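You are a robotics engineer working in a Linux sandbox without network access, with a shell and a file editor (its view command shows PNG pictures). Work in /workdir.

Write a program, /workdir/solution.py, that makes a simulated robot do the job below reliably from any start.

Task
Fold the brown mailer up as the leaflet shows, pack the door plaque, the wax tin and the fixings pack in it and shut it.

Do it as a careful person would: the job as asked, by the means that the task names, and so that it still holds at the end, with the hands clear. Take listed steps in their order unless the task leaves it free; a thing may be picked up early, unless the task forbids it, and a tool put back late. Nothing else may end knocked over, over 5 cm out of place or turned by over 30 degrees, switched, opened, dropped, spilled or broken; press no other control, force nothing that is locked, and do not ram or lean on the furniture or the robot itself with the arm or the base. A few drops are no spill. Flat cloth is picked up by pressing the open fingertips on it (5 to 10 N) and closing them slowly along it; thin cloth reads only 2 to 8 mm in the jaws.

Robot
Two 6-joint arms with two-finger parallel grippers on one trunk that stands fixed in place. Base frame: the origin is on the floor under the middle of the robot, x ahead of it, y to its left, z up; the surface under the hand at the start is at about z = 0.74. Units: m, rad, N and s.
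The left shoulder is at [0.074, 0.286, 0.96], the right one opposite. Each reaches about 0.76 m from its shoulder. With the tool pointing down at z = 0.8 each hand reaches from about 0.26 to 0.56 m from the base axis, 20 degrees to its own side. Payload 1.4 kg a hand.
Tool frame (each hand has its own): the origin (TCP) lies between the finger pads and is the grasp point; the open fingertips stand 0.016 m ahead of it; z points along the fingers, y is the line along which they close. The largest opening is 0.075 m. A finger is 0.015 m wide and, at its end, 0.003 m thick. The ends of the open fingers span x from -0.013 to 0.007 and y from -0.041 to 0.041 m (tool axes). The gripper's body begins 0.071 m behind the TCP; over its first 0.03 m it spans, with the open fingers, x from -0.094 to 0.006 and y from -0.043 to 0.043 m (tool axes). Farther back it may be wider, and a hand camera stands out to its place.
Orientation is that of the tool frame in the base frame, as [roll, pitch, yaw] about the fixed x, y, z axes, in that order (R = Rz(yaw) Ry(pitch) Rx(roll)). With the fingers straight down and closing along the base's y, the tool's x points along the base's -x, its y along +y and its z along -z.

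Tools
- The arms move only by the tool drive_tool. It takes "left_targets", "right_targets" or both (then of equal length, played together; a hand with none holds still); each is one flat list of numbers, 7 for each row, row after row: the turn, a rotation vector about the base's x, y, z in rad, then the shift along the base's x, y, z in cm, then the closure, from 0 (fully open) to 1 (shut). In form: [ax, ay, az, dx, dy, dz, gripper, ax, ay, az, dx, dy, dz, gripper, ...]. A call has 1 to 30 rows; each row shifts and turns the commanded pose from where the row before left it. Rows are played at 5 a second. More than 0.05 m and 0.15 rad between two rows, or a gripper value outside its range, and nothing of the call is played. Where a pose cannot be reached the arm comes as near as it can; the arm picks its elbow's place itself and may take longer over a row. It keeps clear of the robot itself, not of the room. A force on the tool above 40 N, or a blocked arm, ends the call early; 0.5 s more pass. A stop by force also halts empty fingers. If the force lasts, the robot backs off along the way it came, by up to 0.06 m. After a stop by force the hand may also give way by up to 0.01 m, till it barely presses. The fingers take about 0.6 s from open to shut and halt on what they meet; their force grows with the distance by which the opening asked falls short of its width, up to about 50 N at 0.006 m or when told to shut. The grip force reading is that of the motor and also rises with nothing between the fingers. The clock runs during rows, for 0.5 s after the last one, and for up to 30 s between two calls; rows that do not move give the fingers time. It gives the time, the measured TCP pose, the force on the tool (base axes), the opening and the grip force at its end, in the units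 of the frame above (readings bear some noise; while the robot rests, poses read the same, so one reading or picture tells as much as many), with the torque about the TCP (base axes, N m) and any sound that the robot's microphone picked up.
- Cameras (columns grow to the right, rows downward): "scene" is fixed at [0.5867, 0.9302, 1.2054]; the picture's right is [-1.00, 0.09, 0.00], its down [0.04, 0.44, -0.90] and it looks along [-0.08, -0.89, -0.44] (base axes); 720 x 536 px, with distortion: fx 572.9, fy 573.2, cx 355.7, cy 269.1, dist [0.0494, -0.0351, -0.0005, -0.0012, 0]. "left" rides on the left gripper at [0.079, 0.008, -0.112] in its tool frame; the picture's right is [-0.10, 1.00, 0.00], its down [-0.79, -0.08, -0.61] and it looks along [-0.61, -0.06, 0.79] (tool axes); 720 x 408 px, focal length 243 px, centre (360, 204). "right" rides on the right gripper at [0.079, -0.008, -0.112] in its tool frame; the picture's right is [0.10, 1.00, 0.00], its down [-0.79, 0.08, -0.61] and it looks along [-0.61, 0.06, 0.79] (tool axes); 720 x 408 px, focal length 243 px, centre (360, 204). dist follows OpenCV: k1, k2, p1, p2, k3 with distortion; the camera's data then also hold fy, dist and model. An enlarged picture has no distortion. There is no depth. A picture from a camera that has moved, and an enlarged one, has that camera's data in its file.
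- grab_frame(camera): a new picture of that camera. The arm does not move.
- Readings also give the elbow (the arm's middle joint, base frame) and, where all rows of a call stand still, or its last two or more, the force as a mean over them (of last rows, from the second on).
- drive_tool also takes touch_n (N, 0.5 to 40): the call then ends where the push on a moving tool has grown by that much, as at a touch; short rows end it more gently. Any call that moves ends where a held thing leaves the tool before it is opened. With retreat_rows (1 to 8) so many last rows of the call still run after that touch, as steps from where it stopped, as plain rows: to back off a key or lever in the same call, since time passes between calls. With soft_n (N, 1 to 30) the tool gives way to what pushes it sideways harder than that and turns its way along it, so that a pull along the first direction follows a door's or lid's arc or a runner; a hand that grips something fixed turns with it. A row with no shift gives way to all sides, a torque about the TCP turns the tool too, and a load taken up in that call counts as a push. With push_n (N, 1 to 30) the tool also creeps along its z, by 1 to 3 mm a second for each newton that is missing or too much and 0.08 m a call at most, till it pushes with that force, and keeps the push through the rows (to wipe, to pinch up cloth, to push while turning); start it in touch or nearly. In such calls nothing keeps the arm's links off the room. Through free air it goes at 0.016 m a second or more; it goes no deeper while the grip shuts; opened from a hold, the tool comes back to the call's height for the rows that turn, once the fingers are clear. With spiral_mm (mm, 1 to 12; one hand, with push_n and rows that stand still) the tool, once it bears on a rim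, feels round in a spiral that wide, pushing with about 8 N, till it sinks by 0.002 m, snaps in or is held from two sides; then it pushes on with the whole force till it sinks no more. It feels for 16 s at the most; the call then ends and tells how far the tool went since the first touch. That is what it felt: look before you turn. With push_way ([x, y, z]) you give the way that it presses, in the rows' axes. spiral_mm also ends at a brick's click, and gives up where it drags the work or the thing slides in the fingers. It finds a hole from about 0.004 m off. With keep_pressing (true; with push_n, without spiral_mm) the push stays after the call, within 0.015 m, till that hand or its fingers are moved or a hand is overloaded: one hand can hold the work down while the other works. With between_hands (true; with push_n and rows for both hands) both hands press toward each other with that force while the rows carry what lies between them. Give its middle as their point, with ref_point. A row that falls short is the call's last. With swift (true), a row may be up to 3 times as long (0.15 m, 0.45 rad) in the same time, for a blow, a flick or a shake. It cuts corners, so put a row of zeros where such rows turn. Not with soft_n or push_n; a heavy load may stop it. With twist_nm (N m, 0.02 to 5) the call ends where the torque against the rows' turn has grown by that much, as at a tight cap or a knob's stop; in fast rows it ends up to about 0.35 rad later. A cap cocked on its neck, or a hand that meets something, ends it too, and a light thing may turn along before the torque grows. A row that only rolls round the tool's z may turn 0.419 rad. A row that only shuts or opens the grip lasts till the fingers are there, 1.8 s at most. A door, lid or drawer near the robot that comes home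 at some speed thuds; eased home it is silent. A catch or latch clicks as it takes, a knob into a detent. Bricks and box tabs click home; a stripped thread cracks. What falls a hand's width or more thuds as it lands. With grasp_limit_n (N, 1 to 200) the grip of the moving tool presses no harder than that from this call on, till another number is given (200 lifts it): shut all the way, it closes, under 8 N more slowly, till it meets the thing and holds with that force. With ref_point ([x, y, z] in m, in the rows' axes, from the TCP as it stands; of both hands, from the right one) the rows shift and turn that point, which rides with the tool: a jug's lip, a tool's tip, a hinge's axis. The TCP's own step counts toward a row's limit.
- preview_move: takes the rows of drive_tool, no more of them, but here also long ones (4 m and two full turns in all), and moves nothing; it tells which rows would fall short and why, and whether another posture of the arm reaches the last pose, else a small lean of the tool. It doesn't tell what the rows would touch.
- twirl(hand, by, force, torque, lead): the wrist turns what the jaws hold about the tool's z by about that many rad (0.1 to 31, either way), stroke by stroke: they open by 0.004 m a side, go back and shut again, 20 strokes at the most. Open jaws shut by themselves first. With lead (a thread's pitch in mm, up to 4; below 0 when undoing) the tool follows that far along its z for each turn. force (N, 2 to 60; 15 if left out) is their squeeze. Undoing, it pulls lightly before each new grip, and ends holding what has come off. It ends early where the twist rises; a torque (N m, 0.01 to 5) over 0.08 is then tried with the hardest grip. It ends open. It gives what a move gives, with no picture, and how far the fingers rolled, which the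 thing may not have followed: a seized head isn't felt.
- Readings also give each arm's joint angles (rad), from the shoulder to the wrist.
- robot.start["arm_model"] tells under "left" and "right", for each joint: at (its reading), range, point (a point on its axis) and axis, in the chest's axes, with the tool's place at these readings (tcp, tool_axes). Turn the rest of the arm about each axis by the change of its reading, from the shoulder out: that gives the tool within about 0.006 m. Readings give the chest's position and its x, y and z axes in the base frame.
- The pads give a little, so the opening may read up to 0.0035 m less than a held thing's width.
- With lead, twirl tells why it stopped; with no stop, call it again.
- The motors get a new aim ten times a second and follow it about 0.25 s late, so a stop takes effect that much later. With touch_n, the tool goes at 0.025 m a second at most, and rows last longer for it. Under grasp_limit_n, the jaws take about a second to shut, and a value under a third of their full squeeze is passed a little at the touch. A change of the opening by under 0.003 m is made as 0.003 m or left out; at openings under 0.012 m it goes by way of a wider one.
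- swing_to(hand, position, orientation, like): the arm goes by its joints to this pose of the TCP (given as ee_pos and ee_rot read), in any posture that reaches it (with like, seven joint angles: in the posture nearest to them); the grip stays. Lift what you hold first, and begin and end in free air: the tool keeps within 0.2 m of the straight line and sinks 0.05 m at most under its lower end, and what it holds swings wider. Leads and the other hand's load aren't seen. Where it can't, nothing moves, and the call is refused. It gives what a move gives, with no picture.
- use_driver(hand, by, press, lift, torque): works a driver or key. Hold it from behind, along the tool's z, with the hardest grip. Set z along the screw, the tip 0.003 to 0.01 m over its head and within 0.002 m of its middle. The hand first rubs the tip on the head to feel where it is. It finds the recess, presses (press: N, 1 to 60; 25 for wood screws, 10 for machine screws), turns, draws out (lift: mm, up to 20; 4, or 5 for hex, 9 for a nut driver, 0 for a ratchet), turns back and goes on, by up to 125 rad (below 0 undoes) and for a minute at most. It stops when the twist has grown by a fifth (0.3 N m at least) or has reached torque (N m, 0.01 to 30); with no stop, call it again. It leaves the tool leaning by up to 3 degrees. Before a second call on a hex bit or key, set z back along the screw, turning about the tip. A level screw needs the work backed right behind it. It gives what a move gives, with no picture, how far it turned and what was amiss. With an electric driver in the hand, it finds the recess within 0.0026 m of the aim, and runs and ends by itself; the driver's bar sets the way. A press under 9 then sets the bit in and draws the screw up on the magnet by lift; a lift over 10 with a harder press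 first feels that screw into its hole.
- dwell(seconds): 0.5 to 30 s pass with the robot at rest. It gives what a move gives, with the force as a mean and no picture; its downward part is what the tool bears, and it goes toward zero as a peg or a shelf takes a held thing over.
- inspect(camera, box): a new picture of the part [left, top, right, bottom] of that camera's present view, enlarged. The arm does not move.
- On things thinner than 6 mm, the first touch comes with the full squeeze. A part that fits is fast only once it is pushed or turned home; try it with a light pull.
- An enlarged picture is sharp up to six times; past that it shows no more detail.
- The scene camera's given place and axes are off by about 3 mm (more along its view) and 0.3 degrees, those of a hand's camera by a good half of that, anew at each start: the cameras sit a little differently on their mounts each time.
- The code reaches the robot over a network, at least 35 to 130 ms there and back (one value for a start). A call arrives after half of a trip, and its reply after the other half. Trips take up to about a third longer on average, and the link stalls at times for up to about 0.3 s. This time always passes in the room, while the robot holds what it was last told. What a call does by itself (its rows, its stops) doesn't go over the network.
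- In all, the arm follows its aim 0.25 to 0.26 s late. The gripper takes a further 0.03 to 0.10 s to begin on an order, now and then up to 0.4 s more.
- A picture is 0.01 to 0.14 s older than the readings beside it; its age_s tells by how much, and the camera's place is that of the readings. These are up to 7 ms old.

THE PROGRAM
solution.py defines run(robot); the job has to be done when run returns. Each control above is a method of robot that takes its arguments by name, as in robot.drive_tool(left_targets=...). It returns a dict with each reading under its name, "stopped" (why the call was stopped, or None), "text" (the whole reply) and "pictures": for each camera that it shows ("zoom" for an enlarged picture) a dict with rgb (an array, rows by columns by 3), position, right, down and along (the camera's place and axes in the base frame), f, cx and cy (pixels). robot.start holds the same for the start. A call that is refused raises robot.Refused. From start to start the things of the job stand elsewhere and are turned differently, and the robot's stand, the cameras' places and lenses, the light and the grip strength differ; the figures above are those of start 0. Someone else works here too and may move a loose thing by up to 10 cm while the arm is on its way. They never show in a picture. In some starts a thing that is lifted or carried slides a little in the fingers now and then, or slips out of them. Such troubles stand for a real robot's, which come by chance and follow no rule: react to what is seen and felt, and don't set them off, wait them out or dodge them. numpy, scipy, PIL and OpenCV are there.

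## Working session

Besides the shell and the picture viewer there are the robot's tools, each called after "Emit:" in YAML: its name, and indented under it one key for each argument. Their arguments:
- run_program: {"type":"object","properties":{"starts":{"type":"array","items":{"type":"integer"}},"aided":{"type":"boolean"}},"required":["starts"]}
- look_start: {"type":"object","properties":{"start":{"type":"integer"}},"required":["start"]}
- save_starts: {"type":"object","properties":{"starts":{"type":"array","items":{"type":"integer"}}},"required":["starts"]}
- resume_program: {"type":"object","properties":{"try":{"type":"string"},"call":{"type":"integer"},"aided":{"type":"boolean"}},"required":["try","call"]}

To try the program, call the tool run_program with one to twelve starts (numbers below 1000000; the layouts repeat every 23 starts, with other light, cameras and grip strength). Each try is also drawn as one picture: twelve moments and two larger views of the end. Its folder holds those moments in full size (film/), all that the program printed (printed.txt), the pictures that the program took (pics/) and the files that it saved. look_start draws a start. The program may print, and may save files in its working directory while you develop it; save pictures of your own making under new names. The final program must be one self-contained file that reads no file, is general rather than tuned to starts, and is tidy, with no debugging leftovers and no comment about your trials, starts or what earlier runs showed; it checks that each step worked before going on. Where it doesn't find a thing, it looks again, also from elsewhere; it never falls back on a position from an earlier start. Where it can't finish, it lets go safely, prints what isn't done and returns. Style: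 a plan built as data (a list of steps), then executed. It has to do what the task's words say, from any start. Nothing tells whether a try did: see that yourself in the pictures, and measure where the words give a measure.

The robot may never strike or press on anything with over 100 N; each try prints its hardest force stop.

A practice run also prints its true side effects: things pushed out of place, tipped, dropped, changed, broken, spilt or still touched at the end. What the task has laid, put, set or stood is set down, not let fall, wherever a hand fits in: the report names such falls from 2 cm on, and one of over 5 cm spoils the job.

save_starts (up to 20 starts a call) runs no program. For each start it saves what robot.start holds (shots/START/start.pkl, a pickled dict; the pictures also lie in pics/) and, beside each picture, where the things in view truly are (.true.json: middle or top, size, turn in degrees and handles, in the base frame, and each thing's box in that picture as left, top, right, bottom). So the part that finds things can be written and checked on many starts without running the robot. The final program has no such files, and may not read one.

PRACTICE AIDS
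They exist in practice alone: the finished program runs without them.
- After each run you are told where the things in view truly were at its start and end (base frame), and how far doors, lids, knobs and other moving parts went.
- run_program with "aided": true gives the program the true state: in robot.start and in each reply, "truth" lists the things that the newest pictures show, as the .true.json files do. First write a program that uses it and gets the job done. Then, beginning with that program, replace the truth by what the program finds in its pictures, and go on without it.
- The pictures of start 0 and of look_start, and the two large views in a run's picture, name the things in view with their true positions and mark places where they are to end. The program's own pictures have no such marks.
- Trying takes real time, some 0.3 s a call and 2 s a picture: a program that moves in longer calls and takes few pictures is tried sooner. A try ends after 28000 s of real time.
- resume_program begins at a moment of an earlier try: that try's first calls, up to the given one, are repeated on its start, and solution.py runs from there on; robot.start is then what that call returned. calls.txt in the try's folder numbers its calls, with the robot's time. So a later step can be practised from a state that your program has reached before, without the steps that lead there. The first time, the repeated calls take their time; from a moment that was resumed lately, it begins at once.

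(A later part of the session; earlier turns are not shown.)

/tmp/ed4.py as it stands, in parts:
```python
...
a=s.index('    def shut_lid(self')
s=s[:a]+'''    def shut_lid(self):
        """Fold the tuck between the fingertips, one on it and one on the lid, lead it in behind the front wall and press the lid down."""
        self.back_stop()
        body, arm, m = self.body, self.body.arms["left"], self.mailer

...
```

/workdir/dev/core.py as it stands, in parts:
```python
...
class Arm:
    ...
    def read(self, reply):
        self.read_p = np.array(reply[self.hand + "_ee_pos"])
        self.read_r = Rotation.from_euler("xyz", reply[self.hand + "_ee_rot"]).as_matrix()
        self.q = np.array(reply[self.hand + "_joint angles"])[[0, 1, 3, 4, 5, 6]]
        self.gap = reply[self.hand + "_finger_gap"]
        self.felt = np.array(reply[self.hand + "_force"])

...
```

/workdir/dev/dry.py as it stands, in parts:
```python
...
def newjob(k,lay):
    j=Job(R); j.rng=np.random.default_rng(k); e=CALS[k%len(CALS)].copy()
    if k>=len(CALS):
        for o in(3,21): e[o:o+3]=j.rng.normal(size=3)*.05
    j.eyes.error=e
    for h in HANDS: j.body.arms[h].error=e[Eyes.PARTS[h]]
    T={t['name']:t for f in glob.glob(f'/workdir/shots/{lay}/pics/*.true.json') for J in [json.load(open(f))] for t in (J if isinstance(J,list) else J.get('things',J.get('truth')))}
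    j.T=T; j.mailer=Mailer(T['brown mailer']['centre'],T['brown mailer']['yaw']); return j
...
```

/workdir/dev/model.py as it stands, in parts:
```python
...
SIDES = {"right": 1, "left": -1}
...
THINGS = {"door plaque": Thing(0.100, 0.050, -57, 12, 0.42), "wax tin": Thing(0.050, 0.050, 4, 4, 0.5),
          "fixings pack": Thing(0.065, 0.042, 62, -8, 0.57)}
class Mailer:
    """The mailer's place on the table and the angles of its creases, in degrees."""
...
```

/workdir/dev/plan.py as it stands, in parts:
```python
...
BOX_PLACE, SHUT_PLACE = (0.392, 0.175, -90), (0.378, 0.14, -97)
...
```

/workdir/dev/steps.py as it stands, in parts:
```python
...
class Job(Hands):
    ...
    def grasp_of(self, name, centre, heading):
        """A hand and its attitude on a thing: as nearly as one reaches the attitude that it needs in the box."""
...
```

```bash
cd /workdir && cat dev/job.py dev/plan.py; cat dev/dry2.py; ls runs/100_start306; grep -n -i "grasp \|board\|trouble\|found" runs/100_start306/log.txt | tail -30
```

```text
HOME = {"left": np.array([0.30, 0.50, 0.97]), "right": np.array([0.32, -0.24, 0.97])}
ASIDE = {"left": HOME["left"], "right": np.array([0.2, -0.6, 0.97])}
WORLD = Mailer((0, 0), 0)
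# Poses from which a hand looks at the blank: offset from its middle (m), then heading, dip and roll.
SURVEY = {"left": [(-0.15, 0.17, 0.21, -15, 60, 0), (0.12, 0.14, 0.11, -55, 40, -50), (0.0, 0.02, 0.11, 55, 45, 175),
                   (-0.17, 0.09, 0.14, -110, 60, 165), (-0.13, -0.16, 0.10, -160, 60, 165), (0.03, -0.05, 0.12, 55, 35, -10),
                   (-0.04, -0.04, 0.14, -20, 65, 80), (-0.04, 0.04, 0.14, -20, 65, -80)],
          "right": [(-0.03, -0.26, 0.12, 90, 30, 0), (0.07, -0.12, 0.24, 50, 50, -95), (0.11, -0.20, 0.10, 65, 30, -65),
                    (-0.01, -0.28, 0.13, -40, 30, -55), (-0.10, -0.17, 0.10, 130, 50, 155), (-0.17, -0.04, 0.16, 75, 30, 85)]}
# Fingertip places and attitudes from which a hand looks over the mailer, and over the things.
OVER_MAILER = {"left": [(0.27, 0.40, 0.98, -30, 65, 0), (0.27, 0.27, 1.0, -20, 75, 0)],
               "right": [(0.28, 0.0, 0.98, 60, 65, 0), (0.28, 0.1, 1.0, 50, 65, 0)]}
OVER_THINGS = [("right", (0.5, -0.17, 1.02, 80, 50, 160)), ("right", (0.38, -0.22, 1.02, -40, 70, -160)),
               ("right", (0.35, -0.02, 0.97, -30, 65, 180)), ("right", (0.24, 0.0, 1.02, 90, 65, 125)),
               ("left", (0.28, -0.14, 1.04, -100, 40, -90))]


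class Hands:
    """What the steps share: the mailer as last seen, looking, and the ways of holding it."""

    def __init__(self, robot):
        self.body = Body(robot)
        self.eyes = Eyes(self.body)
        self.mailer, self.attempt, self.front_hold = None, 0, {}
        self.known = dict.fromkeys(NAMES, 0.0)
        self.places, self.packed = {}, set()

    def fly(self, hand, tip, axes, grip=1):
        body, arm, other = self.body, self.body.arms[hand], HANDS[hand == "left"]
        if not arm.load:
            self.release(hand)
        body.obstacles = self.mailer.slabs() if self.mailer else []
        body.obstacles += [(centre, np.eye(3), np.array([0.05, 0.05, THICK / 2])) for centre, _ in self.places.values()]
        goal, miss = arm.reach(tip, axes)
        body.worst = max(getattr(body, "worst", 0), miss)
        if body.clearance(hand, goal[None], OPEN * (1 - grip))[0, 0] < 0.02 and not body.arms[other].busy and tip is not HOME[hand]:
            self.home(other)
        body.fly(hand, goal, grip)

    def home(self, *hands, places=HOME):
        for hand in hands:
            arm = self.body.arms[hand]
            out = unit((places[hand] - arm.points[0]) * [1, 1, 0])
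            if np.linalg.norm(arm.pose()[0] - places[hand]) > 0.02:
                self.fly(hand, places[hand], frame(0.2 * out - UP, -out))

    def look(self, changes=None, mishaps=(), through=()):
        """Fit the mailer to new pictures, and to more from elsewhere while the fit is not clear.

        changes are the angles that the last move should have left, mishaps others that it may have left;
        through names hands whose cameras count although their arms are not measured yet."""
        changes, before = changes or {}, self.mailer.bent(self.known)
        for name in changes:
            self.known.pop(name, None)
        guess, worked = before.bent(changes), [name for name in changes if abs(changes[name] - before.angles[name]) > 6]
        mishaps = mishaps or [{name: before.angles[name] * (1 - part) + changes[name] * part for name in changes}
                              for part in (0, 0.5) if worked]
        doubts = {name: 0.7 if name in self.known else 8 if name in changes else 2.5 if name in ("lid", "tuck") else 5 for name in NAMES}
        doubts.update(place=0.008, yaw=2.5)
        for attempt in range(3):
            views = [self.eyes.view("scene", np.vstack([guess.corners(), before.corners()]), 25 + 40 * attempt)]
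            for hand, arm in self.body.arms.items():
                place, axes = arm.camera()
                if (hand in through or self.eyes.count(hand) >= 4) and unit(guess.at([0, 30, 40]) - place) @ axes[:, 2] > 0.45:
                    views.append(self.eyes.view(hand))
            guesses = [guess] + [guess.bent(mishap) for mishap in mishaps]
            if len(self.known) == len(NAMES):
                guesses.append(find_blank(views[:1] if through and not attempt else views))
            fit = best_fit(guesses, views, doubts, worked, self.body.random)
            if not fit.clear([]):
                guesses = search(views, guess) + fit.refoldings(name for name in NAMES[1:] if name not in self.known)
                fit = best_of(fit, best_fit(guesses, views, doubts, worked, self.body.random))
            if np.linalg.norm(fit.m.centre - guess.centre) > 0.012 or abs(fit.m.yaw - guess.yaw) > 4:
                fit = best_of(fit, *(Fit(Mailer(fit.m.centre, fit.m.yaw, guess.bent(angles).angles), views, doubts)
                                     for angles in [changes, *mishaps]))
            self.saw(fit, guess, views, worked)
            free = [hand for hand, arm in self.body.arms.items() if not arm.busy]
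            if fit.clear(worked) or attempt == 2 or (fit.clear([]) and not free):
                break
            if free:
                through = (*through, free[attempt % len(free)])
                self.look_from(through[-1], OVER_MAILER[through[-1]][attempt])
        if fit.overall < 0.4:
            raise Trouble("the mailer is not as expected")
        self.mailer = fit.m
        if fit.clear([]):
            self.eyes.learn(fit)

    def look_from(self, hand, pose):
        self.fly(hand, np.array(pose[:3]), WORLD.tool(*pose[3:]))

    def easy(self, hand, tip, roll=0.0):
        """Tool axes that the arm takes at this place without strain: upright near by, leaning farther out."""
        out = (tip - self.body.arms[hand].points[0]) * [1, 1, 0]
        slant = np.interp(np.linalg.norm(out), [0.17, 0.27, 0.40, 0.48, 0.58, 0.66], [-0.25, 0, 0, 0.25, 0.6, 0.95])
        return frame(unit(out) * np.sin(slant) - UP * np.cos(slant), -out - UP * 0.1) @ turn(UP * roll)

    def pin(self, hand, point, axes, force, away, above=0.02):
        """Pin the card to the table; away is how the hand is to leave it (m, in the mailer's axes)."""
        body, arm, tip = self.body, self.body.arms[hand], self.mailer.at([*point, HALF_CARD])
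        if arm.busy != ("pin", point, away):
            self.fly(hand, tip + UP * above, axes)
            body.settle(hand, within=0.002)
            arm.busy = ("pin", point, away)
            body.move(**{hand: [Way(tip + UP * 0.001, step=0.007), Way(force=-UP * force / 3), Way(force=-UP * force)]})
            self.note("hold", hand)

    def back_off(self, hand, away):
        arm = self.body.arms[hand]
        self.body.move(**{hand: [Way(force=np.zeros(3)), Way(arm.pose(arm.aim)[0] + self.mailer.along(away))]})

    def on_front(self, hand, m, height=121, lift=0.0, press=0.0):
        """The holding hand's waypoint on the front wall."""
        u, slant = self.front_hold[hand]
        upright = turn(m.along([np.radians(90 - m.angles["front"]), 0, 0]))
        tip = m.at([u, -height, 0], "front") + UP * lift + m.along([0, 0.133 - np.sqrt(0.133 ** 2 - lift ** 2), 0])
        return Way(tip, upright @ m.tool(90 - 90 * np.sign(slant), abs(slant), 0), force=-UP * press, step=0.014)

    def hold_front(self, hand, u, slant):
        """Take the front wall by its top and stand it upright."""
        body, arm = self.body, self.body.arms[hand]
        if arm.busy == ("front", u, slant) and arm.gap > 0.0012:
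            return
        self.release(hand)
        self.home(HANDS[hand == "left"])
        self.look()
        m, self.front_hold = self.mailer, {hand: (u, slant)}
        first = self.on_front(hand, m, 165)
        self.fly(hand, first.tip, first.axes, 0.5)
        body.move(**{hand: [self.on_front(hand, m)]})
        body.settle(hand, within=0.003)
        arm.busy = ("front", u, slant)
        body.move(**{hand: [Way(grip=1)]}, squeeze=40)
        self.mailer = m.bent({"front": max(87, m.angles["front"])})
        body.move(**{hand: [self.on_front(hand, self.mailer)]})
        self.note("grasp", hand)
        if not 0.0012 < arm.gap < 0.006:
            raise Trouble("the front wall is not in the hand")

    def astride(self, side, u, w, grip=None, force=0, dip=90, v=10, lean=35):
        m, sign = self.mailer, SIDES[side]
        axes = turn(m.along([np.radians(lean), 0, 0])) @ m.tool(90 + 90 * sign, dip, sign * 90)
        return Way(m.at([sign * u, v, w]), axes, grip, -UP * force, step=0.009)

    def hold_side(self, side):
        """Pinch a finished side wall."""
        if self.body.arms[side].busy != ("side",):
            first = self.astride(side, 105, 100, v=-40)
            self.fly(side, first.tip, first.axes, grip_for(0.04))
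            self.body.arms[side].busy = ("side",)
            self.body.move(**{side: [self.astride(side, 105, 25), Way(grip=1), Way()]}, squeeze=40)

    def release(self, *hands):
        for hand in hands:
            arm = self.body.arms[hand]
            busy, arm.busy = arm.busy or (None,), None
            if busy[0] == "pin":
                self.back_off(hand, busy[2])
            elif busy[0] == "front":
                self.body.move(**{hand: [self.on_front(hand, self.mailer), Way(grip=0.5), Way(), self.on_front(hand, self.mailer, 170)]})
                if self.known.get("left inner") == 0:
                    self.mailer = self.mailer.bent({"front": 78})
            elif busy[0] == "side":
                self.body.move(**{hand: [Way(grip=grip_for(0.04)), Way(), self.astride(hand, 105, 100, v=-40)]})

    def withdraw(self):
        """After trouble: stop pushing, let go of the card, and take both hands clear."""
        body = self.body
        for hand, arm in body.arms.items():
            arm.rest()
            if arm.load and arm.gap < 0.03:
                arm.load, arm.busy = [], None
            with suppress(Trouble):
                body.sync(hand)
        for hand, arm in body.arms.items():
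            tip, axes = arm.pose()[:2]
            body.obstacles = self.mailer.slabs() if self.mailer else []
            if not arm.load and (arm.busy or body.clearance(hand, arm.q[None], arm.gap)[0, 1:-4].min() < 0.03):
                grip, arm.busy = grip_for(arm.gap + 0.025) if 0.0012 < arm.gap < 0.02 else arm.grip, None
                with suppress(Trouble):
                    body.move(**{hand: [Way(grip=grip), Way(), Way(tip - axes[:, 2] * 0.07 + UP * 0.015)]})
                    body.sync(hand)
        for hand in HANDS + HANDS:
            with suppress(Trouble):
                self.home(hand)


def folded(panel, low, high=180):
    return lambda job: low <= job.mailer.angles[panel] <= high


def lies_at(x, y, yaw, within=0.013):
    return lambda job: np.linalg.norm(job.mailer.centre[:2] - (x, y)) < within and abs(job.mailer.yaw - yaw) < 4


def packed(name):
    return lambda job: name in job.packed


def lid_off_table(job):
    return job.mailer.at([0, 305, 0], "tuck")[2] > TABLE + 0.017


# A step is repeated till its test passes; without a test, till it meets no trouble.
Step = namedtuple("Step", "name action arguments test tries", defaults=((), None, 3))
FLAT_PLACE, EAR_PLACE, FAR_PLACE = (0.415, 0.195, -23), (0.39, 0.315, -88), (0.39, 0.35, -87)
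BOX_PLACE, SHUT_PLACE = (0.392, 0.175, -90), (0.378, 0.14, -97)
BY_LEFT, BY_RIGHT, BY_LEFT_LOW = ("left", -45, 77), ("right", 45, -68), ("left", -55, 48)
PLAN = [
    Step("find the blank", Job.find_mailer),
    Step("measure the left arm", Job.survey, ("left",)),
    Step("lay the blank out", Job.lay_out, FLAT_PLACE, lies_at(*FLAT_PLACE)),
    Step("measure the right arm", Job.survey, ("right",)),
    Step("bend the lid off the table", Job.raise_lid, (), lid_off_table, 6),
    Step("raise the back wall", Job.stand_back, (), folded("back", 32)),
    Step("fold the back wall up", Job.fold_back, (), folded("back", 80)),
    Step("crease the front wall", Job.crease_front, ((0.425, 0.23),), folded("front", 12)),
    Step("fold the front wall up", Job.fold_front, (), folded("front", 66)),
    Step("turn the mailer", Job.slide, (("left", -70, 77), [(0.39, 0.31, -40), EAR_PLACE], (0, 0.05, 0.03)), lies_at(*EAR_PLACE)),
    Step("fold the left back ear in", Job.fold_ear, ("left", "back", (20, 45, 230), (22, 50, 215), 138), folded("left back ear", 76)),
    Step("fold the left front ear in", Job.fold_ear, ("left", "front", (28, 25, -65), (14, 35, -85), 127), folded("left front ear", 76)),
    Step("fold the right back ear in", Job.fold_ear, ("right", "back", (181, 30, -66), (166, 37, -52), 143), folded("right back ear", 76)),
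    Step("fold the right front ear in", Job.fold_ear, ("right", "front", (180, 29, -50), (195, 28, -58), 142),
         folded("right front ear", 76)),
    Step("make room on the right", Job.slide, (BY_LEFT, [FAR_PLACE]), lies_at(*FAR_PLACE)),
    Step("raise the right side wall", Job.raise_side, ("right", BY_LEFT), folded("right outer", 28)),
    Step("bring the mailer to the middle", Job.slide, (BY_LEFT, [BOX_PLACE], (0, 0.15, 0.04)), lies_at(*BOX_PLACE)),
    Step("raise the left side wall", Job.raise_side, ("left", BY_RIGHT), folded("left outer", 28)),
    Step("draw the back wall upright", Job.right_back, (BY_RIGHT,), folded("back", 83)),
    Step("roll the left inner wall down", Job.roll_side, ("left", BY_RIGHT), None, 2),
    Step("roll the right inner wall down", Job.roll_side, ("right",), None, 2),
    *[Step(f"pack the {name}", Job.pack, (name,), packed(name), 5) for name in THINGS],
    Step("set the box straight", Job.slide, (BY_RIGHT, [(0.39, 0.145, -88)]), lies_at(0.39, 0.145, -88)),
    Step("fold the left wing", Job.fold_wing, ("left", BY_RIGHT), folded("left wing", 78), 4),
    Step("fold the right wing", Job.fold_wing, ("right", BY_LEFT_LOW), folded("right wing", 78), 4),
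    Step("fold the tuck", Job.crease_tuck, (BY_LEFT_LOW,), folded("tuck", 45)),
    Step("turn the box", Job.slide, (BY_LEFT_LOW, [SHUT_PLACE], (0, 0, 0.005)), lies_at(*SHUT_PLACE)),
    Step("shut the lid", Job.shut_lid, (), folded("lid", 86), 4),
    Step("take the hands clear", Job.home, HANDS),
]


def carry_out(job, step):
    """Try a step till it is done. After trouble the hands go clear, and the mailer is looked at before they go on."""
    shaken = False
    for job.attempt in range(step.tries):
        log("==", step.name, job.attempt or "")
        try:
            if shaken and job.mailer:
                job.look()
                if step.test and step.test(job):
                    return True
            shaken = False
            step.action(job, *step.arguments)
            if not step.test or step.test(job):
                return True
        except (Trouble, np.linalg.LinAlgError, cv2.error) as trouble:
            print(f"Trouble while trying to {step.name}: {trouble}")
            log("TROUBLE", trouble)
            job.withdraw()
            shaken = True
    return False


def execute(job, steps):
    for k, step in enumerate(steps):
        if not carry_out(job, step):
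            with suppress(Trouble):
                job.put_back()
            job.withdraw()
            print("Not done: " + "; ".join(later.name for later in steps[k:]))
            log("GAVE UP", step.name)
            return
        job.passed(step)
    print("The mailer is folded, packed and shut.")
__name__='x'
exec(open('/workdir/dev/dry.py').read())
mode=sys.argv[1]; lays=eval(sys.argv[2])
def spot(j,view,name,near,within,least=0):
    t=j.T[name]; return np.array(t['centre'])+j.shift_.get(name,0),np.radians(t['yaw'])
Job.spot=spot; Eyes.view=lambda *a:None; Job.overhang=lambda *a:0.0
def log(*a):
    if a[0]=='grasp' and (a[2]=='left' or a[4]!=28): G.append(' '.join(map(str,a[1:6])))
_mv=Body.move
def move(b,squeeze=None,**p):
    if squeeze==14: b.arms[next(iter(p))].stop=THINGS[CUR[0][9:]][1]
    _mv(b,squeeze,**p)
    for a in b.arms.values():
        if a.grip<1: a.stop=0
Body.move=move
for k in lays:
    j=newjob(k,k%23); CUR[:]='',{}; G=[]; S.clear(); t=time.time()
    if mode=='lay':
        j.mailer,m=None,j.mailer; j.home(*HANDS); j.mailer=m
        runsteps(j,PLAN[1:4],f'k{k}'); G=[j.eyes.count(h) for h in HANDS]
    else:
        j.shift_={n:np.r_[j.rng.uniform(-.07,.07,2),0]*(k>=23) for n in THINGS}
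        j.known=dict(j.known,front=88,back=88,**{f'{s} {p}':v for s in SIDES for p,v in(('outer',89),('top',81),('inner',99),('front ear',90),('back ear',90))})
        j.mailer=Mailer(BOX_PLACE[:2],BOX_PLACE[2],j.known); j.home(*HANDS)
        if not runsteps(j,[s for s in PLAN if s.action==Job.pack],f'k{k}'): print({n:spot(j,0,n,0,0)[0] for n in THINGS})
    print(k,f'{time.time()-t:.0f}s',G,*[f"{n[:4]}.{n.split()[-1][:4]}:{x}={min(v):.0f}" for n,d in S.items() for x,v in d.items() if min(v)<8 and not x.startswith('zone')])
calls.txt
film
film.png
p1.png
p2.png
p3.png
p4.png
pics
printed.txt
solution.pygrep: runs/100_start306/log.txt: No such file or directory
```

```bash
cd /workdir && cat dev/dry.py; grep -n "THINGS\b" dev/vision.py | head; sed -n '/^Thing\b/,/^}/p' dev/vision.py | head -20; cat runs/099_start306/printed.txt; cat b.sh dev/final.py
```

```text
exec(open('/workdir/dev/lib.py').read())
import traceback,collections,time,io,contextlib
class R:
    start=pickle.load(open('/workdir/shots/0/start.pkl','rb'))
    class Refused(Exception): pass
CALS=[np.array(eval(l[-1][4:]))/1000 for f in sorted(glob.glob('/workdir/runs/08[3-9]_*/log.txt')+glob.glob('/workdir/runs/09*/log.txt')) for l in [[x for x in open(f) if x.startswith('cal')]] if len(l)>1]
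ZONE=[(np.array([.41,-.3,TABLE]),np.eye(3),np.array([.19,.3+y,h])) for y,h in((.025,.017),(.007,.033))]
def boxd(c,r,blk):
    o=np.abs((c[:,:-2]-blk[0])@blk[1])-blk[2]; return (np.linalg.norm(np.maximum(o,0),axis=2)+np.minimum(o.max(2),0)-r[:-2]).min(1)
def nominal(a,q,gap):
    return a.balls(q,gap,True)
OFF=sum(len(open(f'/workdir/dev/{n}.py').readlines()) for n in('core','model','vision','job'))
S=collections.defaultdict(lambda:collections.defaultdict(list)); CUR=[None,None]
WHO=0; LAST={}
def put(k,v): CUR[1][k]=min(CUR[1].get(k,9e9),float(v)*1000)
def play(b,tracks,**o):
    fl=sys._getframe(1).f_code.co_name=='fly'
    for i in range(max(map(len,tracks.values()))):
        for h,t in tracks.items():
            a=b.arms[h]; q,g,f=t[min(i,len(t)-1)]; a.order(q,f); a.q=q; a.grip=g; a.gap=max(OPEN*(1-g),getattr(a,'stop',0.0026 if a.busy and a.busy[0]=='front' else 0.0086 if a.busy==('side',) else 0))
        N={h:nominal(a,getattr(a,'sent',a.q)[None],a.gap) for h,a in b.arms.items()}
        put('arms'+'F'*fl,(cdist(N['left'][0][0],N['right'][0][0])-N['left'][1][:,None]-N['right'][1]).min())
        for h in tracks:
            a=b.arms[h]; put('stand'+h[0].upper()+'F'*fl,boxd(*N[h],ROBOT[0])[0]); put('lim'+h[0].upper(),np.minimum(a.sent-a.low,a.high-a.sent).min()/5)
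            if 'pack' not in CUR[0]:
                c,r=a.balls(a.q[None],a.gap); d=min(boxd(c,r,Z)[0] for Z in ZONE); put('zone'+h[0].upper()+'F'*fl,d)
                if WHO and d<.003:
                    for Z in ZONE:
                        o=np.abs((c[0]-Z[0])@Z[1])-Z[2]; dd=np.linalg.norm(np.maximum(o,0),axis=1)+np.minimum(o.max(1),0)-r; k=dd.argmin()
                        if dd[k]==d and d<=CUR[1]['zone'+h[0].upper()+'F'*fl]/1000+1e-9: LAST[CUR[0]+'F'*fl]=(k,len(r),round(d*1000),(c[0,k]*1000).round(),r[k]*1000,(a.pose()[0]*1000).round(),i,round(a.gap*1000))
Body.play=play; Body.sync=Body.settle=Body.wait=lambda *a,**k:None
_tr=Body.trace
def trace(b,*a):
    b.worst=0; x=_tr(b,*a); put('miss'+a[0][0].upper()+str(next(f.lineno for f in traceback.extract_stack()[::-1] if f.name not in('trace','move','<listcomp>','<dictcomp>'))-OFF),.015-b.worst); return x
Body.trace=trace
def look(j,changes=None,mishaps=(),through=()):
    extra=through and through[0]
    for n in changes or {}: j.known.pop(n,None)
    c=dict(changes or {}); c.update({k:v+j.rng.normal()*1.5 for k,v in c.items()})
    if 'back ear' in CUR[0]: c['back']=79 if 'left' in CUR[0] else 72
    if 'front ear' in CUR[0]: c['front']=74 if 'left' in CUR[0] else 70
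    m=j.mailer.bent(j.known).bent(c); j.mailer=Mailer(m.centre[:2]+j.rng.normal(size=2)*.0012,m.yaw+j.rng.normal()*.3,m.angles)
    if extra: j.eyes.sightings.append(([SimpleNamespace(name=extra)],))
Hands.look=look; Hands.note=Hands.passed=Hands.found=lambda *a:None
def seat(j,side):
    j.body.move(**{side:[j.astride(side,105,28,1)]+[j.astride(side,105,w,force=f) for w,f in((19,0),(14,3),(13,8),(13,13),(22,0))]})
Job.seat_tabs=seat
def newjob(k,lay):
    j=Job(R); j.rng=np.random.default_rng(k); e=CALS[k%len(CALS)].copy()
    if k>=len(CALS):
        for o in(3,21): e[o:o+3]=j.rng.normal(size=3)*.05
    j.eyes.error=e
    for h in HANDS: j.body.arms[h].error=e[Eyes.PARTS[h]]
    T={t['name']:t for f in glob.glob(f'/workdir/shots/{lay}/pics/*.true.json') for J in [json.load(open(f))] for t in (J if isinstance(J,list) else J.get('things',J.get('truth')))}
    j.T=T; j.mailer=Mailer(T['brown mailer']['centre'],T['brown mailer']['yaw']); return j
import json
def runsteps(j,steps,tag):
    for st in steps:
        CUR[:]=st.name,{}
        try: st.action(j,*st.arguments)
        except Trouble as t: print(tag,st.name,'TROUBLE',t); CUR[1]={}; return False
        finally:
            for k,v in CUR[1].items(): S[st.name][k].append(v)
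    return True
def report(th=12):
    for n,d in S.items():
        o=[f"{k}:{min(v):.0f}/{np.median(v):.0f}" for k,v in d.items() if min(v)<th]
        if o: print(n[:26].ljust(26),*o)
if __name__=='__main__':
    names=[s.name for s in PLAN]; a,z=sys.argv[2:4]; a=next(i for i,n in enumerate(names) if a in n); z=next(i for i,n in enumerate(names) if z in n)
    for x in sys.argv[4:]: exec(x)
    for k in range(int(sys.argv[1])):
        j=newjob(k,k%23); CUR[:]='',{}; j.home(*HANDS)
        if a>2: j.mailer=Mailer(np.add(FLAT_PLACE[:2],j.rng.uniform(-.008,.008,2)),FLAT_PLACE[2]+j.rng.uniform(-3,3))
        runsteps(j,[s for s in PLAN[a:z+1] if s.action!=Job.pack],f'k{k}')
    report()
    for k,v in LAST.items(): print(k,*v)
274:    length, width = THINGS[name][:2]
313:    length, width = THINGS[name][:2]
Trouble while trying to pack the door plaque: the door plaque is not in the hand
Trouble while trying to pack the door plaque: the door plaque is out of reach
Trouble while trying to pack the door plaque: the door plaque is out of reach
Trouble while trying to pack the door plaque: the door plaque is out of reach
Trouble while trying to pack the door plaque: the door plaque is out of reach
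Not done: pack the door plaque; pack the wax tin; pack the fixings pack; set the box straight; fold the left wing; fold the right wing; fold the tuck; turn the box; shut the lid; take the hands clear
#!/bin/bash
cd /workdir; cat dev/core.py dev/model.py dev/vision.py dev/job.py dev/steps.py dev/plan.py dev/aid.py ${1:-dev/x.py} > solution.py; python3 -m py_compile solution.py; python3 -m pyflakes solution.py 2>/dev/null | grep undefined
import re,ast,sys
src=''.join(open(f'/workdir/dev/{n}.py').read() for n in('core','model','vision','job','steps','plan'))
out=[]
for l in src.split('\n'):
    if re.match(r'\s*(self\.note\(|self\.saw\(|self\.found\(|log\(|job\.passed\(|pickle\.dump\(|(self|body)\.worst = |self\.felt = )',l): continue
    out.append(l)
s='\n'.join(out)
for a,b in [('q, miss = arm.solve(tip + (to_tip - tip) * t, turn(spin * t) @ r, q)','q = arm.solve(tip + (to_tip - tip) * t, turn(spin * t) @ r, q)[0]'),
            ('goal, miss = arm.reach(tip, axes)','goal = arm.reach(tip, axes)[0]')]:
    assert s.count(a)==1,a; s=s.replace(a,b)
s=open('/workdir/dev/head.txt').read()+s.rstrip('\n')+'\n\n\ndef run(robot):\n    execute(Job(robot), PLAN)\n'
open(sys.argv[1] if len(sys.argv)>1 else '/workdir/solution.py','w').write(s)
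t=ast.parse(s)
import builtins,collections
use=collections.Counter([n.id for n in ast.walk(t) if isinstance(n,ast.Name) and isinstance(n.ctx,ast.Load)]+[n.attr for n in ast.walk(t) if isinstance(n,ast.Attribute) and isinstance(n.ctx,ast.Load)])
defs=[n.name for n in ast.walk(t) if isinstance(n,(ast.FunctionDef,ast.ClassDef))]+[n.id for n in ast.walk(t) if isinstance(n,ast.Name) and isinstance(n.ctx,ast.Store)]+[n.attr for n in ast.walk(t) if isinstance(n,ast.Attribute) and isinstance(n.ctx,ast.Store)]+[(a.asname or a.name) for n in ast.walk(t) if isinstance(n,(ast.Import,ast.ImportFrom)) for a in n.names]
args=[n.arg for n in ast.walk(t) if isinstance(n,ast.arg)]+[n.name for n in ast.walk(t) if isinstance(n,ast.ExceptHandler)]
print('unused',sorted({d for d in defs if not use[d]}))
print('undefined',sorted({n.id for n in ast.walk(t) if isinstance(n,ast.Name) and n.id not in defs+args and not hasattr(builtins,n.id)}))
for f in ast.walk(t):
    if isinstance(f,ast.FunctionDef):
        L={n.id for n in ast.walk(f) if isinstance(n,ast.Name) and isinstance(n.ctx,ast.Load)}
        U={n.id for n in ast.walk(f) if isinstance(n,ast.Name) and isinstance(n.ctx,ast.Store)}|{a.arg for a in f.args.args}
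        if U-L-{'_','self'}: print('local unused',f.name,U-L-{'_','self'})
print(len(s.split('\n')),'lines; longest',max(map(len,s.split('\n'))),'; >150:',sum(len(l)>150 for l in s.split('\n')))
```

```bash
cd /workdir && grep -h "grasp door\|grasp wax\|grasp fix" runs/0[6-9]*/log.txt | awk '{print}' | sed 's/\[.*//' | awk '{print $(NF-3), $(NF-1), $NF}' | sort | uniq -c | sort -rn | head -40
```

```text
     46 right 28 2.0
     31 right 28 6.0
     29 right 28 -4.0
      8 right 20 -4.0
      5 right 4 6.0
      5 left 36 -5
      4 right 12 6.0
      4 right 12 -4.0
      3 pack 28 -4.0
      3 left 36 -4.0
      2 tin 28 2.0
      2 right 28 5
      2 right 28 10
      2 right 28 -10
      2 right 20 6.0
      2 right -4 -4.0
      2 plaque 12 6.0
      1 right 4 -4.0
      1 right 12 5
      1 right 12 11
      1 right -4 6.0
      1 plaque 28 6.0
      1 pack 20 -4.0
```

```bash
cd /workdir && grep -n "THINGS =" -A6 dev/*.py | head -12; grep -n "^THICK\|^BOARD" dev/*.py; cat dev/lib.py; cat > dev/g1.py <<'EOF'
__name__='x'
exec(open('/workdir/dev/dry.py').read())
G=[]
def log(*a):
    if a[0]=='grasp': G.append(a[2:6])
for lay in range(23):
    out=[]
    for name in THINGS:
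        res=[]
        for k in range(3):
            j=newjob(lay+23*k,lay); CUR[:]='',{}
            j.known=dict(j.known,front=88,back=88,**{f'{s} {p}':v for s in SIDES for p,v in(('outer',89),('top',81),('inner',99),('front ear',90),('back ear',90))})
            j.mailer=Mailer(BOX_PLACE[:2],BOX_PLACE[2],j.known)
            t=j.T[name]; c=np.array(t['centre'])
            try: j.grasp_of(name,c,np.radians(t['yaw'])); g=G[-1]; res.append(f'{g[0][0]}{g[2]}/{g[3]:.0f}')
            except Trouble: res.append('XX')
        out.append(f"{name[:4]}({c[0]:.3f},{c[1]:.3f},{t['yaw']:.0f}) "+','.join(res))
    print(lay,' | '.join(out),flush=True)
EOF
time python3 dev/g1.py
```

```text
dev/job.py:15:OVER_THINGS = [("right", (0.5, -0.17, 1.02, 80, 50, 160)), ("right", (0.38, -0.22, 1.02, -40, 70, -160)),
dev/job.py-16-               ("right", (0.35, -0.02, 0.97, -30, 65, 180)), ("right", (0.24, 0.0, 1.02, 90, 65, 125)),
dev/job.py-17-               ("left", (0.28, -0.14, 1.04, -100, 40, -90))]
dev/job.py-18-
dev/job.py-19-
dev/job.py-20-class Hands:
dev/job.py-21-    """What the steps share: the mailer as last seen, looking, and the ways of holding it."""
--
dev/model.py:35:THINGS = {"door plaque": Thing(0.100, 0.050, -57, 12, 0.42), "wax tin": Thing(0.050, 0.050, 4, 4, 0.5),
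dev/model.py-36-          "fixings pack": Thing(0.065, 0.042, 62, -8, 0.57)}
dev/model.py-37-
dev/model.py-38-
dev/model.py:32:BOARD, THICK = TABLE + 0.017, 0.016
import pickle,glob,sys,re
src=''.join(open(f'/workdir/dev/{n}.py').read() for n in('core','model','vision','job','steps','plan'))
def log(*a): pass
def record(*a): pass
exec(src)
np.set_printoptions(suppress=True,linewidth=200,precision=2)
def mkview(raw,**k):
    p=dict(raw[0]); p['rgb']=cv2.imdecode(p['jpg'],1); v=View(p,*raw[1:]); v.rgb=p['rgb']; v.__dict__.update(k); return v
def outline(v,im,name,c,h,col):
    L,W=THINGS[name][:2]
    P=np.array([[1,1],[1,-1],[-1,-1],[-1,1]])*[L/2,W/2] if L>W else np.c_[np.cos(np.arange(0,6.28,.3)),np.sin(np.arange(0,6.28,.3))]*W/2
    P=np.c_[P,np.zeros(len(P))]@turn(UP*h).T+c+UP*THICK/2
    cv2.polylines(im,[np.round(v.project(P)*16).astype(np.int32)],True,col,1,cv2.LINE_AA,4)
def grid(I,n,path='/workdir/v/a.jpg'):
    I=list(I)+[I[0]*0]*(-len(I)%n);cv2.imwrite(path,np.vstack([np.hstack(I[i:i+n]) for i in range(0,len(I),n)]))
0 door(0.393,-0.330,16) r28/6,r28/6,r28/6 | wax (0.374,-0.252,13) r28/2,r28/2,r28/2 | fixi(0.356,-0.174,8) r20/-4,r20/-4,r28/-4
1 door(0.287,-0.135,-76) r28/6,r28/6,r28/6 | wax (0.366,-0.120,-79) r28/2,r28/2,r28/2 | fixi(0.444,-0.105,-84) r28/-4,r28/-4,r28/-4
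2 door(0.288,-0.084,-102) r28/6,r28/6,r28/6 | wax (0.365,-0.105,-105) r28/2,r28/2,r28/2 | fixi(0.442,-0.126,-110) r28/-4,r28/-4,r28/-4
3 door(0.324,-0.145,-173) r12/6,r12/6,r12/6 | wax (0.329,-0.225,-176) r28/2,r28/2,r28/2 | fixi(0.334,-0.305,179) r12/-4,r12/-4,r12/-4
4 door(0.352,-0.206,-179) r20/6,r20/6,r20/6 | wax (0.350,-0.286,178) r28/2,r28/2,r28/2 | fixi(0.348,-0.366,173) r20/-4,r20/-4,r20/-4
5 door(0.565,-0.219,102) r28/6,r28/6,r28/6 | wax (0.486,-0.232,99) r28/2,r28/2,r28/2 | fixi(0.407,-0.244,94) r28/-4,r28/-4,r28/-4
6 door(0.390,-0.305,88) r28/6,r28/6,r28/6 | wax (0.310,-0.299,85) r28/2,r28/2,r28/2 | fixi(0.230,-0.292,80) r20/-14,r20/-14,l44/-4
7 door(0.227,-0.204,-93) r4/10,l28/-10,r-4/10 | wax (0.306,-0.212,-96) r28/2,l28/2,r28/5 | fixi(0.386,-0.220,-101) r28/-4,r28/-4,r28/-4
8 door(0.474,-0.234,93) r28/6,r28/6,r28/6 | wax (0.394,-0.234,90) r28/2,r28/2,r28/2 | fixi(0.314,-0.234,85) r12/-4,r20/-4,r20/-4
9 door(0.303,-0.377,-27) r4/6,r4/6,r4/6 | wax (0.343,-0.308,-30) r28/5,r28/2,r28/2 | fixi(0.384,-0.239,-35) r28/-4,r28/-4,r28/-4
10 door(0.523,-0.137,101) r28/6,r28/6,r28/6 | wax (0.443,-0.148,98) r28/2,r28/2,r28/2 | fixi(0.364,-0.159,93) r28/-4,r28/-4,r28/-4
11 door(0.385,-0.171,-82) r28/6,r28/6,r28/6 | wax (0.465,-0.164,-85) r28/2,r28/2,r28/2 | fixi(0.545,-0.157,-90) r28/-4,r28/-4,r28/-4
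12 door(0.379,-0.202,-11) r28/5,r20/6,r20/6 | wax (0.398,-0.124,-14) r28/2,r28/2,r28/2 | fixi(0.417,-0.046,-19) r28/-4,r28/-4,r28/-4
13 door(0.515,-0.184,91) r28/6,r28/6,r28/6 | wax (0.435,-0.181,88) r28/2,r28/2,r28/2 | fixi(0.355,-0.178,83) r28/-4,r20/-4,r28/-4
14 door(0.333,-0.210,-92) r28/6,r28/6,r28/6 | wax (0.413,-0.216,-95) r28/2,r28/2,r28/2 | fixi(0.492,-0.223,-100) r28/-4,r28/-4,r28/-4
15 door(0.308,-0.344,18) r12/6,r12/6,r12/6 | wax (0.287,-0.267,15) r20/5,r28/2,r20/2 | fixi(0.266,-0.190,10) r-4/-4,r-4/-4,r-4/-4
16 door(0.299,-0.197,-20) r4/6,r4/6,r4/6 | wax (0.330,-0.123,-23) r28/2,r28/2,r28/2 | fixi(0.361,-0.049,-28) r28/-4,r28/-4,r28/-4
17 door(0.399,-0.049,-101) r28/6,r28/6,r28/6 | wax (0.476,-0.069,-104) r28/2,r28/2,r28/2 | fixi(0.554,-0.089,-109) r28/-4,r28/-4,r28/-4
18 door(0.271,-0.122,-98) r20/6,r20/6,r20/6 | wax (0.349,-0.138,-101) r28/2,r28/2,r28/2 | fixi(0.428,-0.153,-106) r28/-4,r28/-4,r28/-4
19 door(0.225,-0.096,-77) r28/14,l20/-14,l20/-14 | wax (0.304,-0.082,-80) r28/2,r28/2,r28/2 | fixi(0.382,-0.068,-85) r28/-4,r28/-4,r28/-4
20 door(0.310,-0.181,-156) r12/6,r12/6,l28/10 | wax (0.338,-0.256,-159) r28/2,r28/2,r28/2 | fixi(0.367,-0.330,-164) r20/-4,r20/-4,r12/-4
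21 door(0.418,-0.179,-77) r28/6,r28/6,r28/6 | wax (0.497,-0.165,-80) r28/2,r28/2,r28/2 | fixi(0.575,-0.151,-85) r28/-4,r28/-4,r28/-4
22 door(0.384,-0.220,19) r28/6,r28/6,r28/6 | wax (0.362,-0.144,16) r28/2,r28/2,r28/2 | fixi(0.339,-0.067,11) r20/-4,r20/-4,r20/-4
real	0m15.677s
user	0m15.759s
sys	0m0.072s
```

```bash
cd /workdir && cat dev/aid.py dev/x.py; cat sum.py
```

```text
import pickle, time, os, sys, glob
LOG=open('log.txt','w')
def log(*a): print(*[np.round(x,1) if isinstance(x,np.ndarray) else x for x in a],file=LOG,flush=True)
np.set_printoptions(suppress=True,linewidth=200)
def I(v): return str(np.round(v).astype(int).tolist()).replace(' ','')
def record(*a): pass
class Spy:
    def __init__(s,robot): s.r=robot; s.start=robot.start; s.Refused=robot.Refused; s.T={}; s.n=0; s.k=0; s.pics={}; s.note(robot.start)
    def note(s,r):
        s.fresh=set()
        for t in r.get('truth',[]): s.T[t['name'].replace('brown mailer ','')]=t; s.fresh.add(t['name'].replace('brown mailer ',''))
    def __getattr__(s,name):
        def f(**kw):
            s.n+=1
            try: r=getattr(s.r,name)(**kw)
            except s.Refused as e: log(f'   !#{s.n} REFUSED',name,str(e)[:200]); raise
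            s.note(r)
            if name in('drive_tool','swing_to','dwell'):
                txt=' '.join(l for l in r['text'].split('\n') if not l.startswith(('left_','right_','chest','clock')) and 'joints allow' not in l)
                if txt: log(f'   !#{s.n}',txt[:210])
            return r
        return f
def freeze(o):
    if type(o).__module__=='<run_path>' and hasattr(o,'__dict__'): return ('@',type(o).__name__,{k:freeze(v) for k,v in o.__dict__.items() if k not in('robot',) and not(type(o).__name__=='Eyes' and k=='body')})
    if type(o) is dict: return {k:freeze(v) for k,v in o.items() if k not in('pictures','truth')}
    if type(o) is list: return [freeze(v) for v in o]
    return o
def thaw(o):
    if type(o) is tuple and len(o)==3 and type(o[0]) is str and o[0]=='@':
        c=globals()[o[1]]; x=c.__new__(c); x.__dict__.update({k:thaw(v) for k,v in o[2].items()}); return x
    if type(o) is dict: return {k:thaw(v) for k,v in o.items()}
    if type(o) is list: return [thaw(v) for v in o]
    return o
SHORT={'front wall':'front','back wall':'back','lid':'lid'}
def pname(n):
    for p in PANELS:
        if p!='base' and all(w in n.split() for w in p.split()) and len(n.split())<=len(p.split())+1 and (p not in('front','back','lid') or n in SHORT): return p
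def truth(j):
    s=j.body.robot
    if 'brown mailer' not in s.T: return j.mailer
    t=s.T['brown mailer']; ang=dict.fromkeys(PANELS,0.)
    for n in s.T:
        if 'now' in s.T[n] and pname(n): ang[pname(n)]=s.T[n]['now']
    yaw=t['yaw']
    if {'right outer wall','left outer wall'}<=s.fresh:
        d=np.array(s.T['right outer wall']['pivot'])-s.T['left outer wall']['pivot']; yaw=np.degrees(np.arctan2(d[1],d[0]))
    return Mailer(t['centre'],yaw,ang)
def abbr(p): return ''.join(w[0] for w in p.split()).upper() if ' ' in p else p
def _note(j,tag,*hands):
    b=j.body; s=b.robot; m=truth(j); B=m.axes; out=[f"#{s.n} t{b.reply['clock']:.0f} {tag}"]; fr={pname(n) for n in s.fresh} if s.T else set(PANELS)
    for h in hands:
        a=b.arms[h]; p=a.pose()[0]
        out+=[h[0].upper()+I(B.T@(p-m.centre)*1000),'e'+I(B.T@(p-a.pose(a.aim)[0])*1000),'F'+I(B.T@a.felt)]+([f"gap{a.gap*1000:.1f}/{b.reply[h+'_grasp_force']:.0f}N"] if a.gap>.001 else [])
    t=s.T.get('brown mailer',{'tilt':0})
    log(*out,'|',' '.join(f"{abbr(p)}={v:.0f}" for p,v in m.angles.items() if abs(v)>.7 and p in fr and not abs(v-j.known.get(p,999))<2.5),f"| {m.centre[0]*1000:.0f},{m.centre[1]*1000:.0f},{m.yaw:.1f}",f"tilt{t['tilt']}" if t['tilt'] else '',f'MISS {b.worst*1000:.0f}' if getattr(b,'worst',0)>.004 else ''); b.worst=0
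    if tag in('over','down','grasp','free') and any(x.load for x in b.arms.values()) or tag=='free' and j.packed and j.known.get('left wing')==0:
        for n in THINGS:
            if n in s.T and (n in j.packed or any(x.load and x.busy[1]==n for x in b.arms.values())): t=s.T[n]; log('     ',n,'' if n in s.fresh else '?',I(B.T@(np.array(t['centre'])-m.centre)*1000),round(t['yaw']-m.yaw),'tilt',t['tilt'])
def jpg(rgb): return cv2.imencode('.jpg',rgb,[1,95,cv2.IMWRITE_JPEG_SAMPLING_FACTOR,cv2.IMWRITE_JPEG_SAMPLING_FACTOR_444])[1]
_vi=View.__init__
def _view(v,picture,*a): _vi(v,picture,*a); v.raw=(dict(f=picture['f'],cx=picture['cx'],cy=picture['cy'],jpg=jpg(picture['rgb'])),*a)
View.__init__=_view
def _saw(j,fit,guess,views,worked):
    s=j.body.robot; m=truth(j) or fit.m; e=fit.m; fr={pname(n) for n in s.fresh}
    log(f"   see#{s.n} {fit.overall:.2f}",' '.join(f'{v.name[0]}{a:.0f}/{t:.0f}' for v,(a,t) in zip(views,fit.sight)),' '.join(f"{abbr(p)}={e.angles[p]:.0f}~{fit.support[p]:.2f}" for p in worked),'err',I((e.centre-m.centre)[:2]*1000),f'{e.yaw-m.yaw:.1f}',' '.join(f"{abbr(p)}{e.angles[p]-a:+.0f}" for p,a in m.angles.items() if abs(e.angles[p]-a)>3 and p in fr and p not in j.known))
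    T=lambda m:(m.centre,m.yaw,m.angles)
    pickle.dump(dict(views=[(v.name,v.raw,v.doubt,v.loaded,v.q) for v in views],m=T(m),fit=T(e),guess=T(guess),known=j.known,worked=worked),open(f'look{s.n:04d}.pkl','wb'))
def _found(j,name,score,c,heading):
    s=j.body.robot; t=s.T.get(name); log(f'   thing#{s.n}',name,f'{score:.2f}',I(c*1000),*(['err',I((c-t['centre'])*1000),round((np.degrees(heading)-t['yaw']+90)%180-90)] if t else []))
    v=sys._getframe(1).f_locals['view']; pickle.dump(dict(raw=v.raw,T=s.T,name=name),open(f'find{s.n:04d}.pkl','wb'))
def _passed(j,step):
    s=j.body.robot; j.next=[p.name for p in PLAN].index(step.name)+1; pickle.dump((freeze(j),s.T,s.n),open(f'state{s.n}.pkl','wb')); log('SAVED',s.n)
    if 'measure' in step.name: log('cal',I(j.eyes.error*1000))
Hands.note=_note; Hands.saw=_saw; Hands.found=_found; Hands.passed=_passed
def resume(robot):
    for f in sorted(glob.glob('/workdir/runs/*/state*.pkl'),reverse=True)[:2500]:
        try: d,T,n=pickle.load(open(f,'rb')); r=d[2]['body'][2]['reply']
        except Exception: continue
        if abs(r['clock']-robot.start['clock'])<6 and np.allclose(r['left_ee_pos']+r['right_ee_pos'],robot.start['left_ee_pos']+robot.start['right_ee_pos'],atol=.003) and 'eyes' in d[2]:
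            j=thaw(d); s=j.body.robot=Spy(robot); s.T={**T,**s.T}; s.n=n; j.eyes.body=j.body; log('FROM',f[14:]); return j
    log('NOT FOUND',robot.start['clock'])
def begin(robot):
    if robot.start['clock']>1: return resume(robot)
    j=Job(Spy(robot)); j.body.reply=robot.start; j.next=0; return j
def zoom(j,name,P=(0,0,60),size=.42):
    s=j.body.robot; c=j.eyes.scene; d=j.mailer.at(P)-c['position']; z=d@c['along']; x=d@c['right']/z*c['f']+c['cx']; y=d@c['down']/z*c['f']+c['cy']; w=size/z*c['f']/2
    p=s.inspect(camera='scene',box=[int(max(0,x-w)),int(max(0,y-w*.75)),int(min(720,x+w)),int(min(536,y+w*.75))])['pictures']['zoom']
    s.k+=1; im=p['rgb'][:,:,::-1].copy(); cv2.putText(im,f'{s.n} {name}',(5,25),0,.8,(0,0,255),2); cv2.imwrite(f'z{s.k:02d}.jpg',im)
def run(robot):
    j=begin(robot); execute(j,PLAN[j.next:])
import sys,glob,re,os
pre=sys.argv[1] if len(sys.argv)>1 else sorted(os.listdir('runs'))[-1][:3]
for d in sorted(glob.glob(f'runs/{pre}_*'),key=lambda d:int(re.search(r'start(\d+)',d).group(1))):
    L=open(d+'/log.txt').read().split('\n'); n=int(re.search(r'start(\d+)',d).group(1)); step=''; out=[]; low=9; saved=0
    for l in L:
        if l.startswith('== '):
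            m=re.match(r'== (.*?) (\d*)$',l); step=m.group(1)
            if m.group(2): out.append(f'  retry {m.group(2)} {step} (from {saved})')
        elif l.startswith('SAVED'): saved=l[6:]
        elif l.startswith(('TROUBLE','GAVE')): out.append(f'  {step} (from {saved}): '+l[:130])
        elif l.startswith('   see'):
            s=float(l.split()[1]); low=min(low,s)
            e=re.search(r'err \[(-?\d+),(-?\d+)\] (\S+) ?(.*)',l)
            big=[x for x in e.group(4).split() if abs(int(re.search(r'[+-]\d+',x).group()))>7]
            if s<.5 or big or abs(float(e.group(3)))>3 or max(abs(int(e.group(1))),abs(int(e.group(2))))>14: out.append('  '+step[:22]+':'+l[2:120])
        elif l.startswith('   !') and 'click, click' not in l and 'stopped in row' not in l and not l.split(' ',4)[4].startswith('stops so far'): out.append('  '+step[:22]+':'+l[2:120])
    t=[re.search(r' t(\d+) ',l).group(1) for l in L if l.startswith('#')]
    p=open(d+'/printed.txt').read().strip().split('\n')[-1]
    print(f'{n} (L{n%23}) t{t[-1] if t else 0} low{low} {p[:70]}'); print('\n'.join(out[:int(sys.argv[2]) if len(sys.argv)>2 else 12]),end='\n' if out else '')
```

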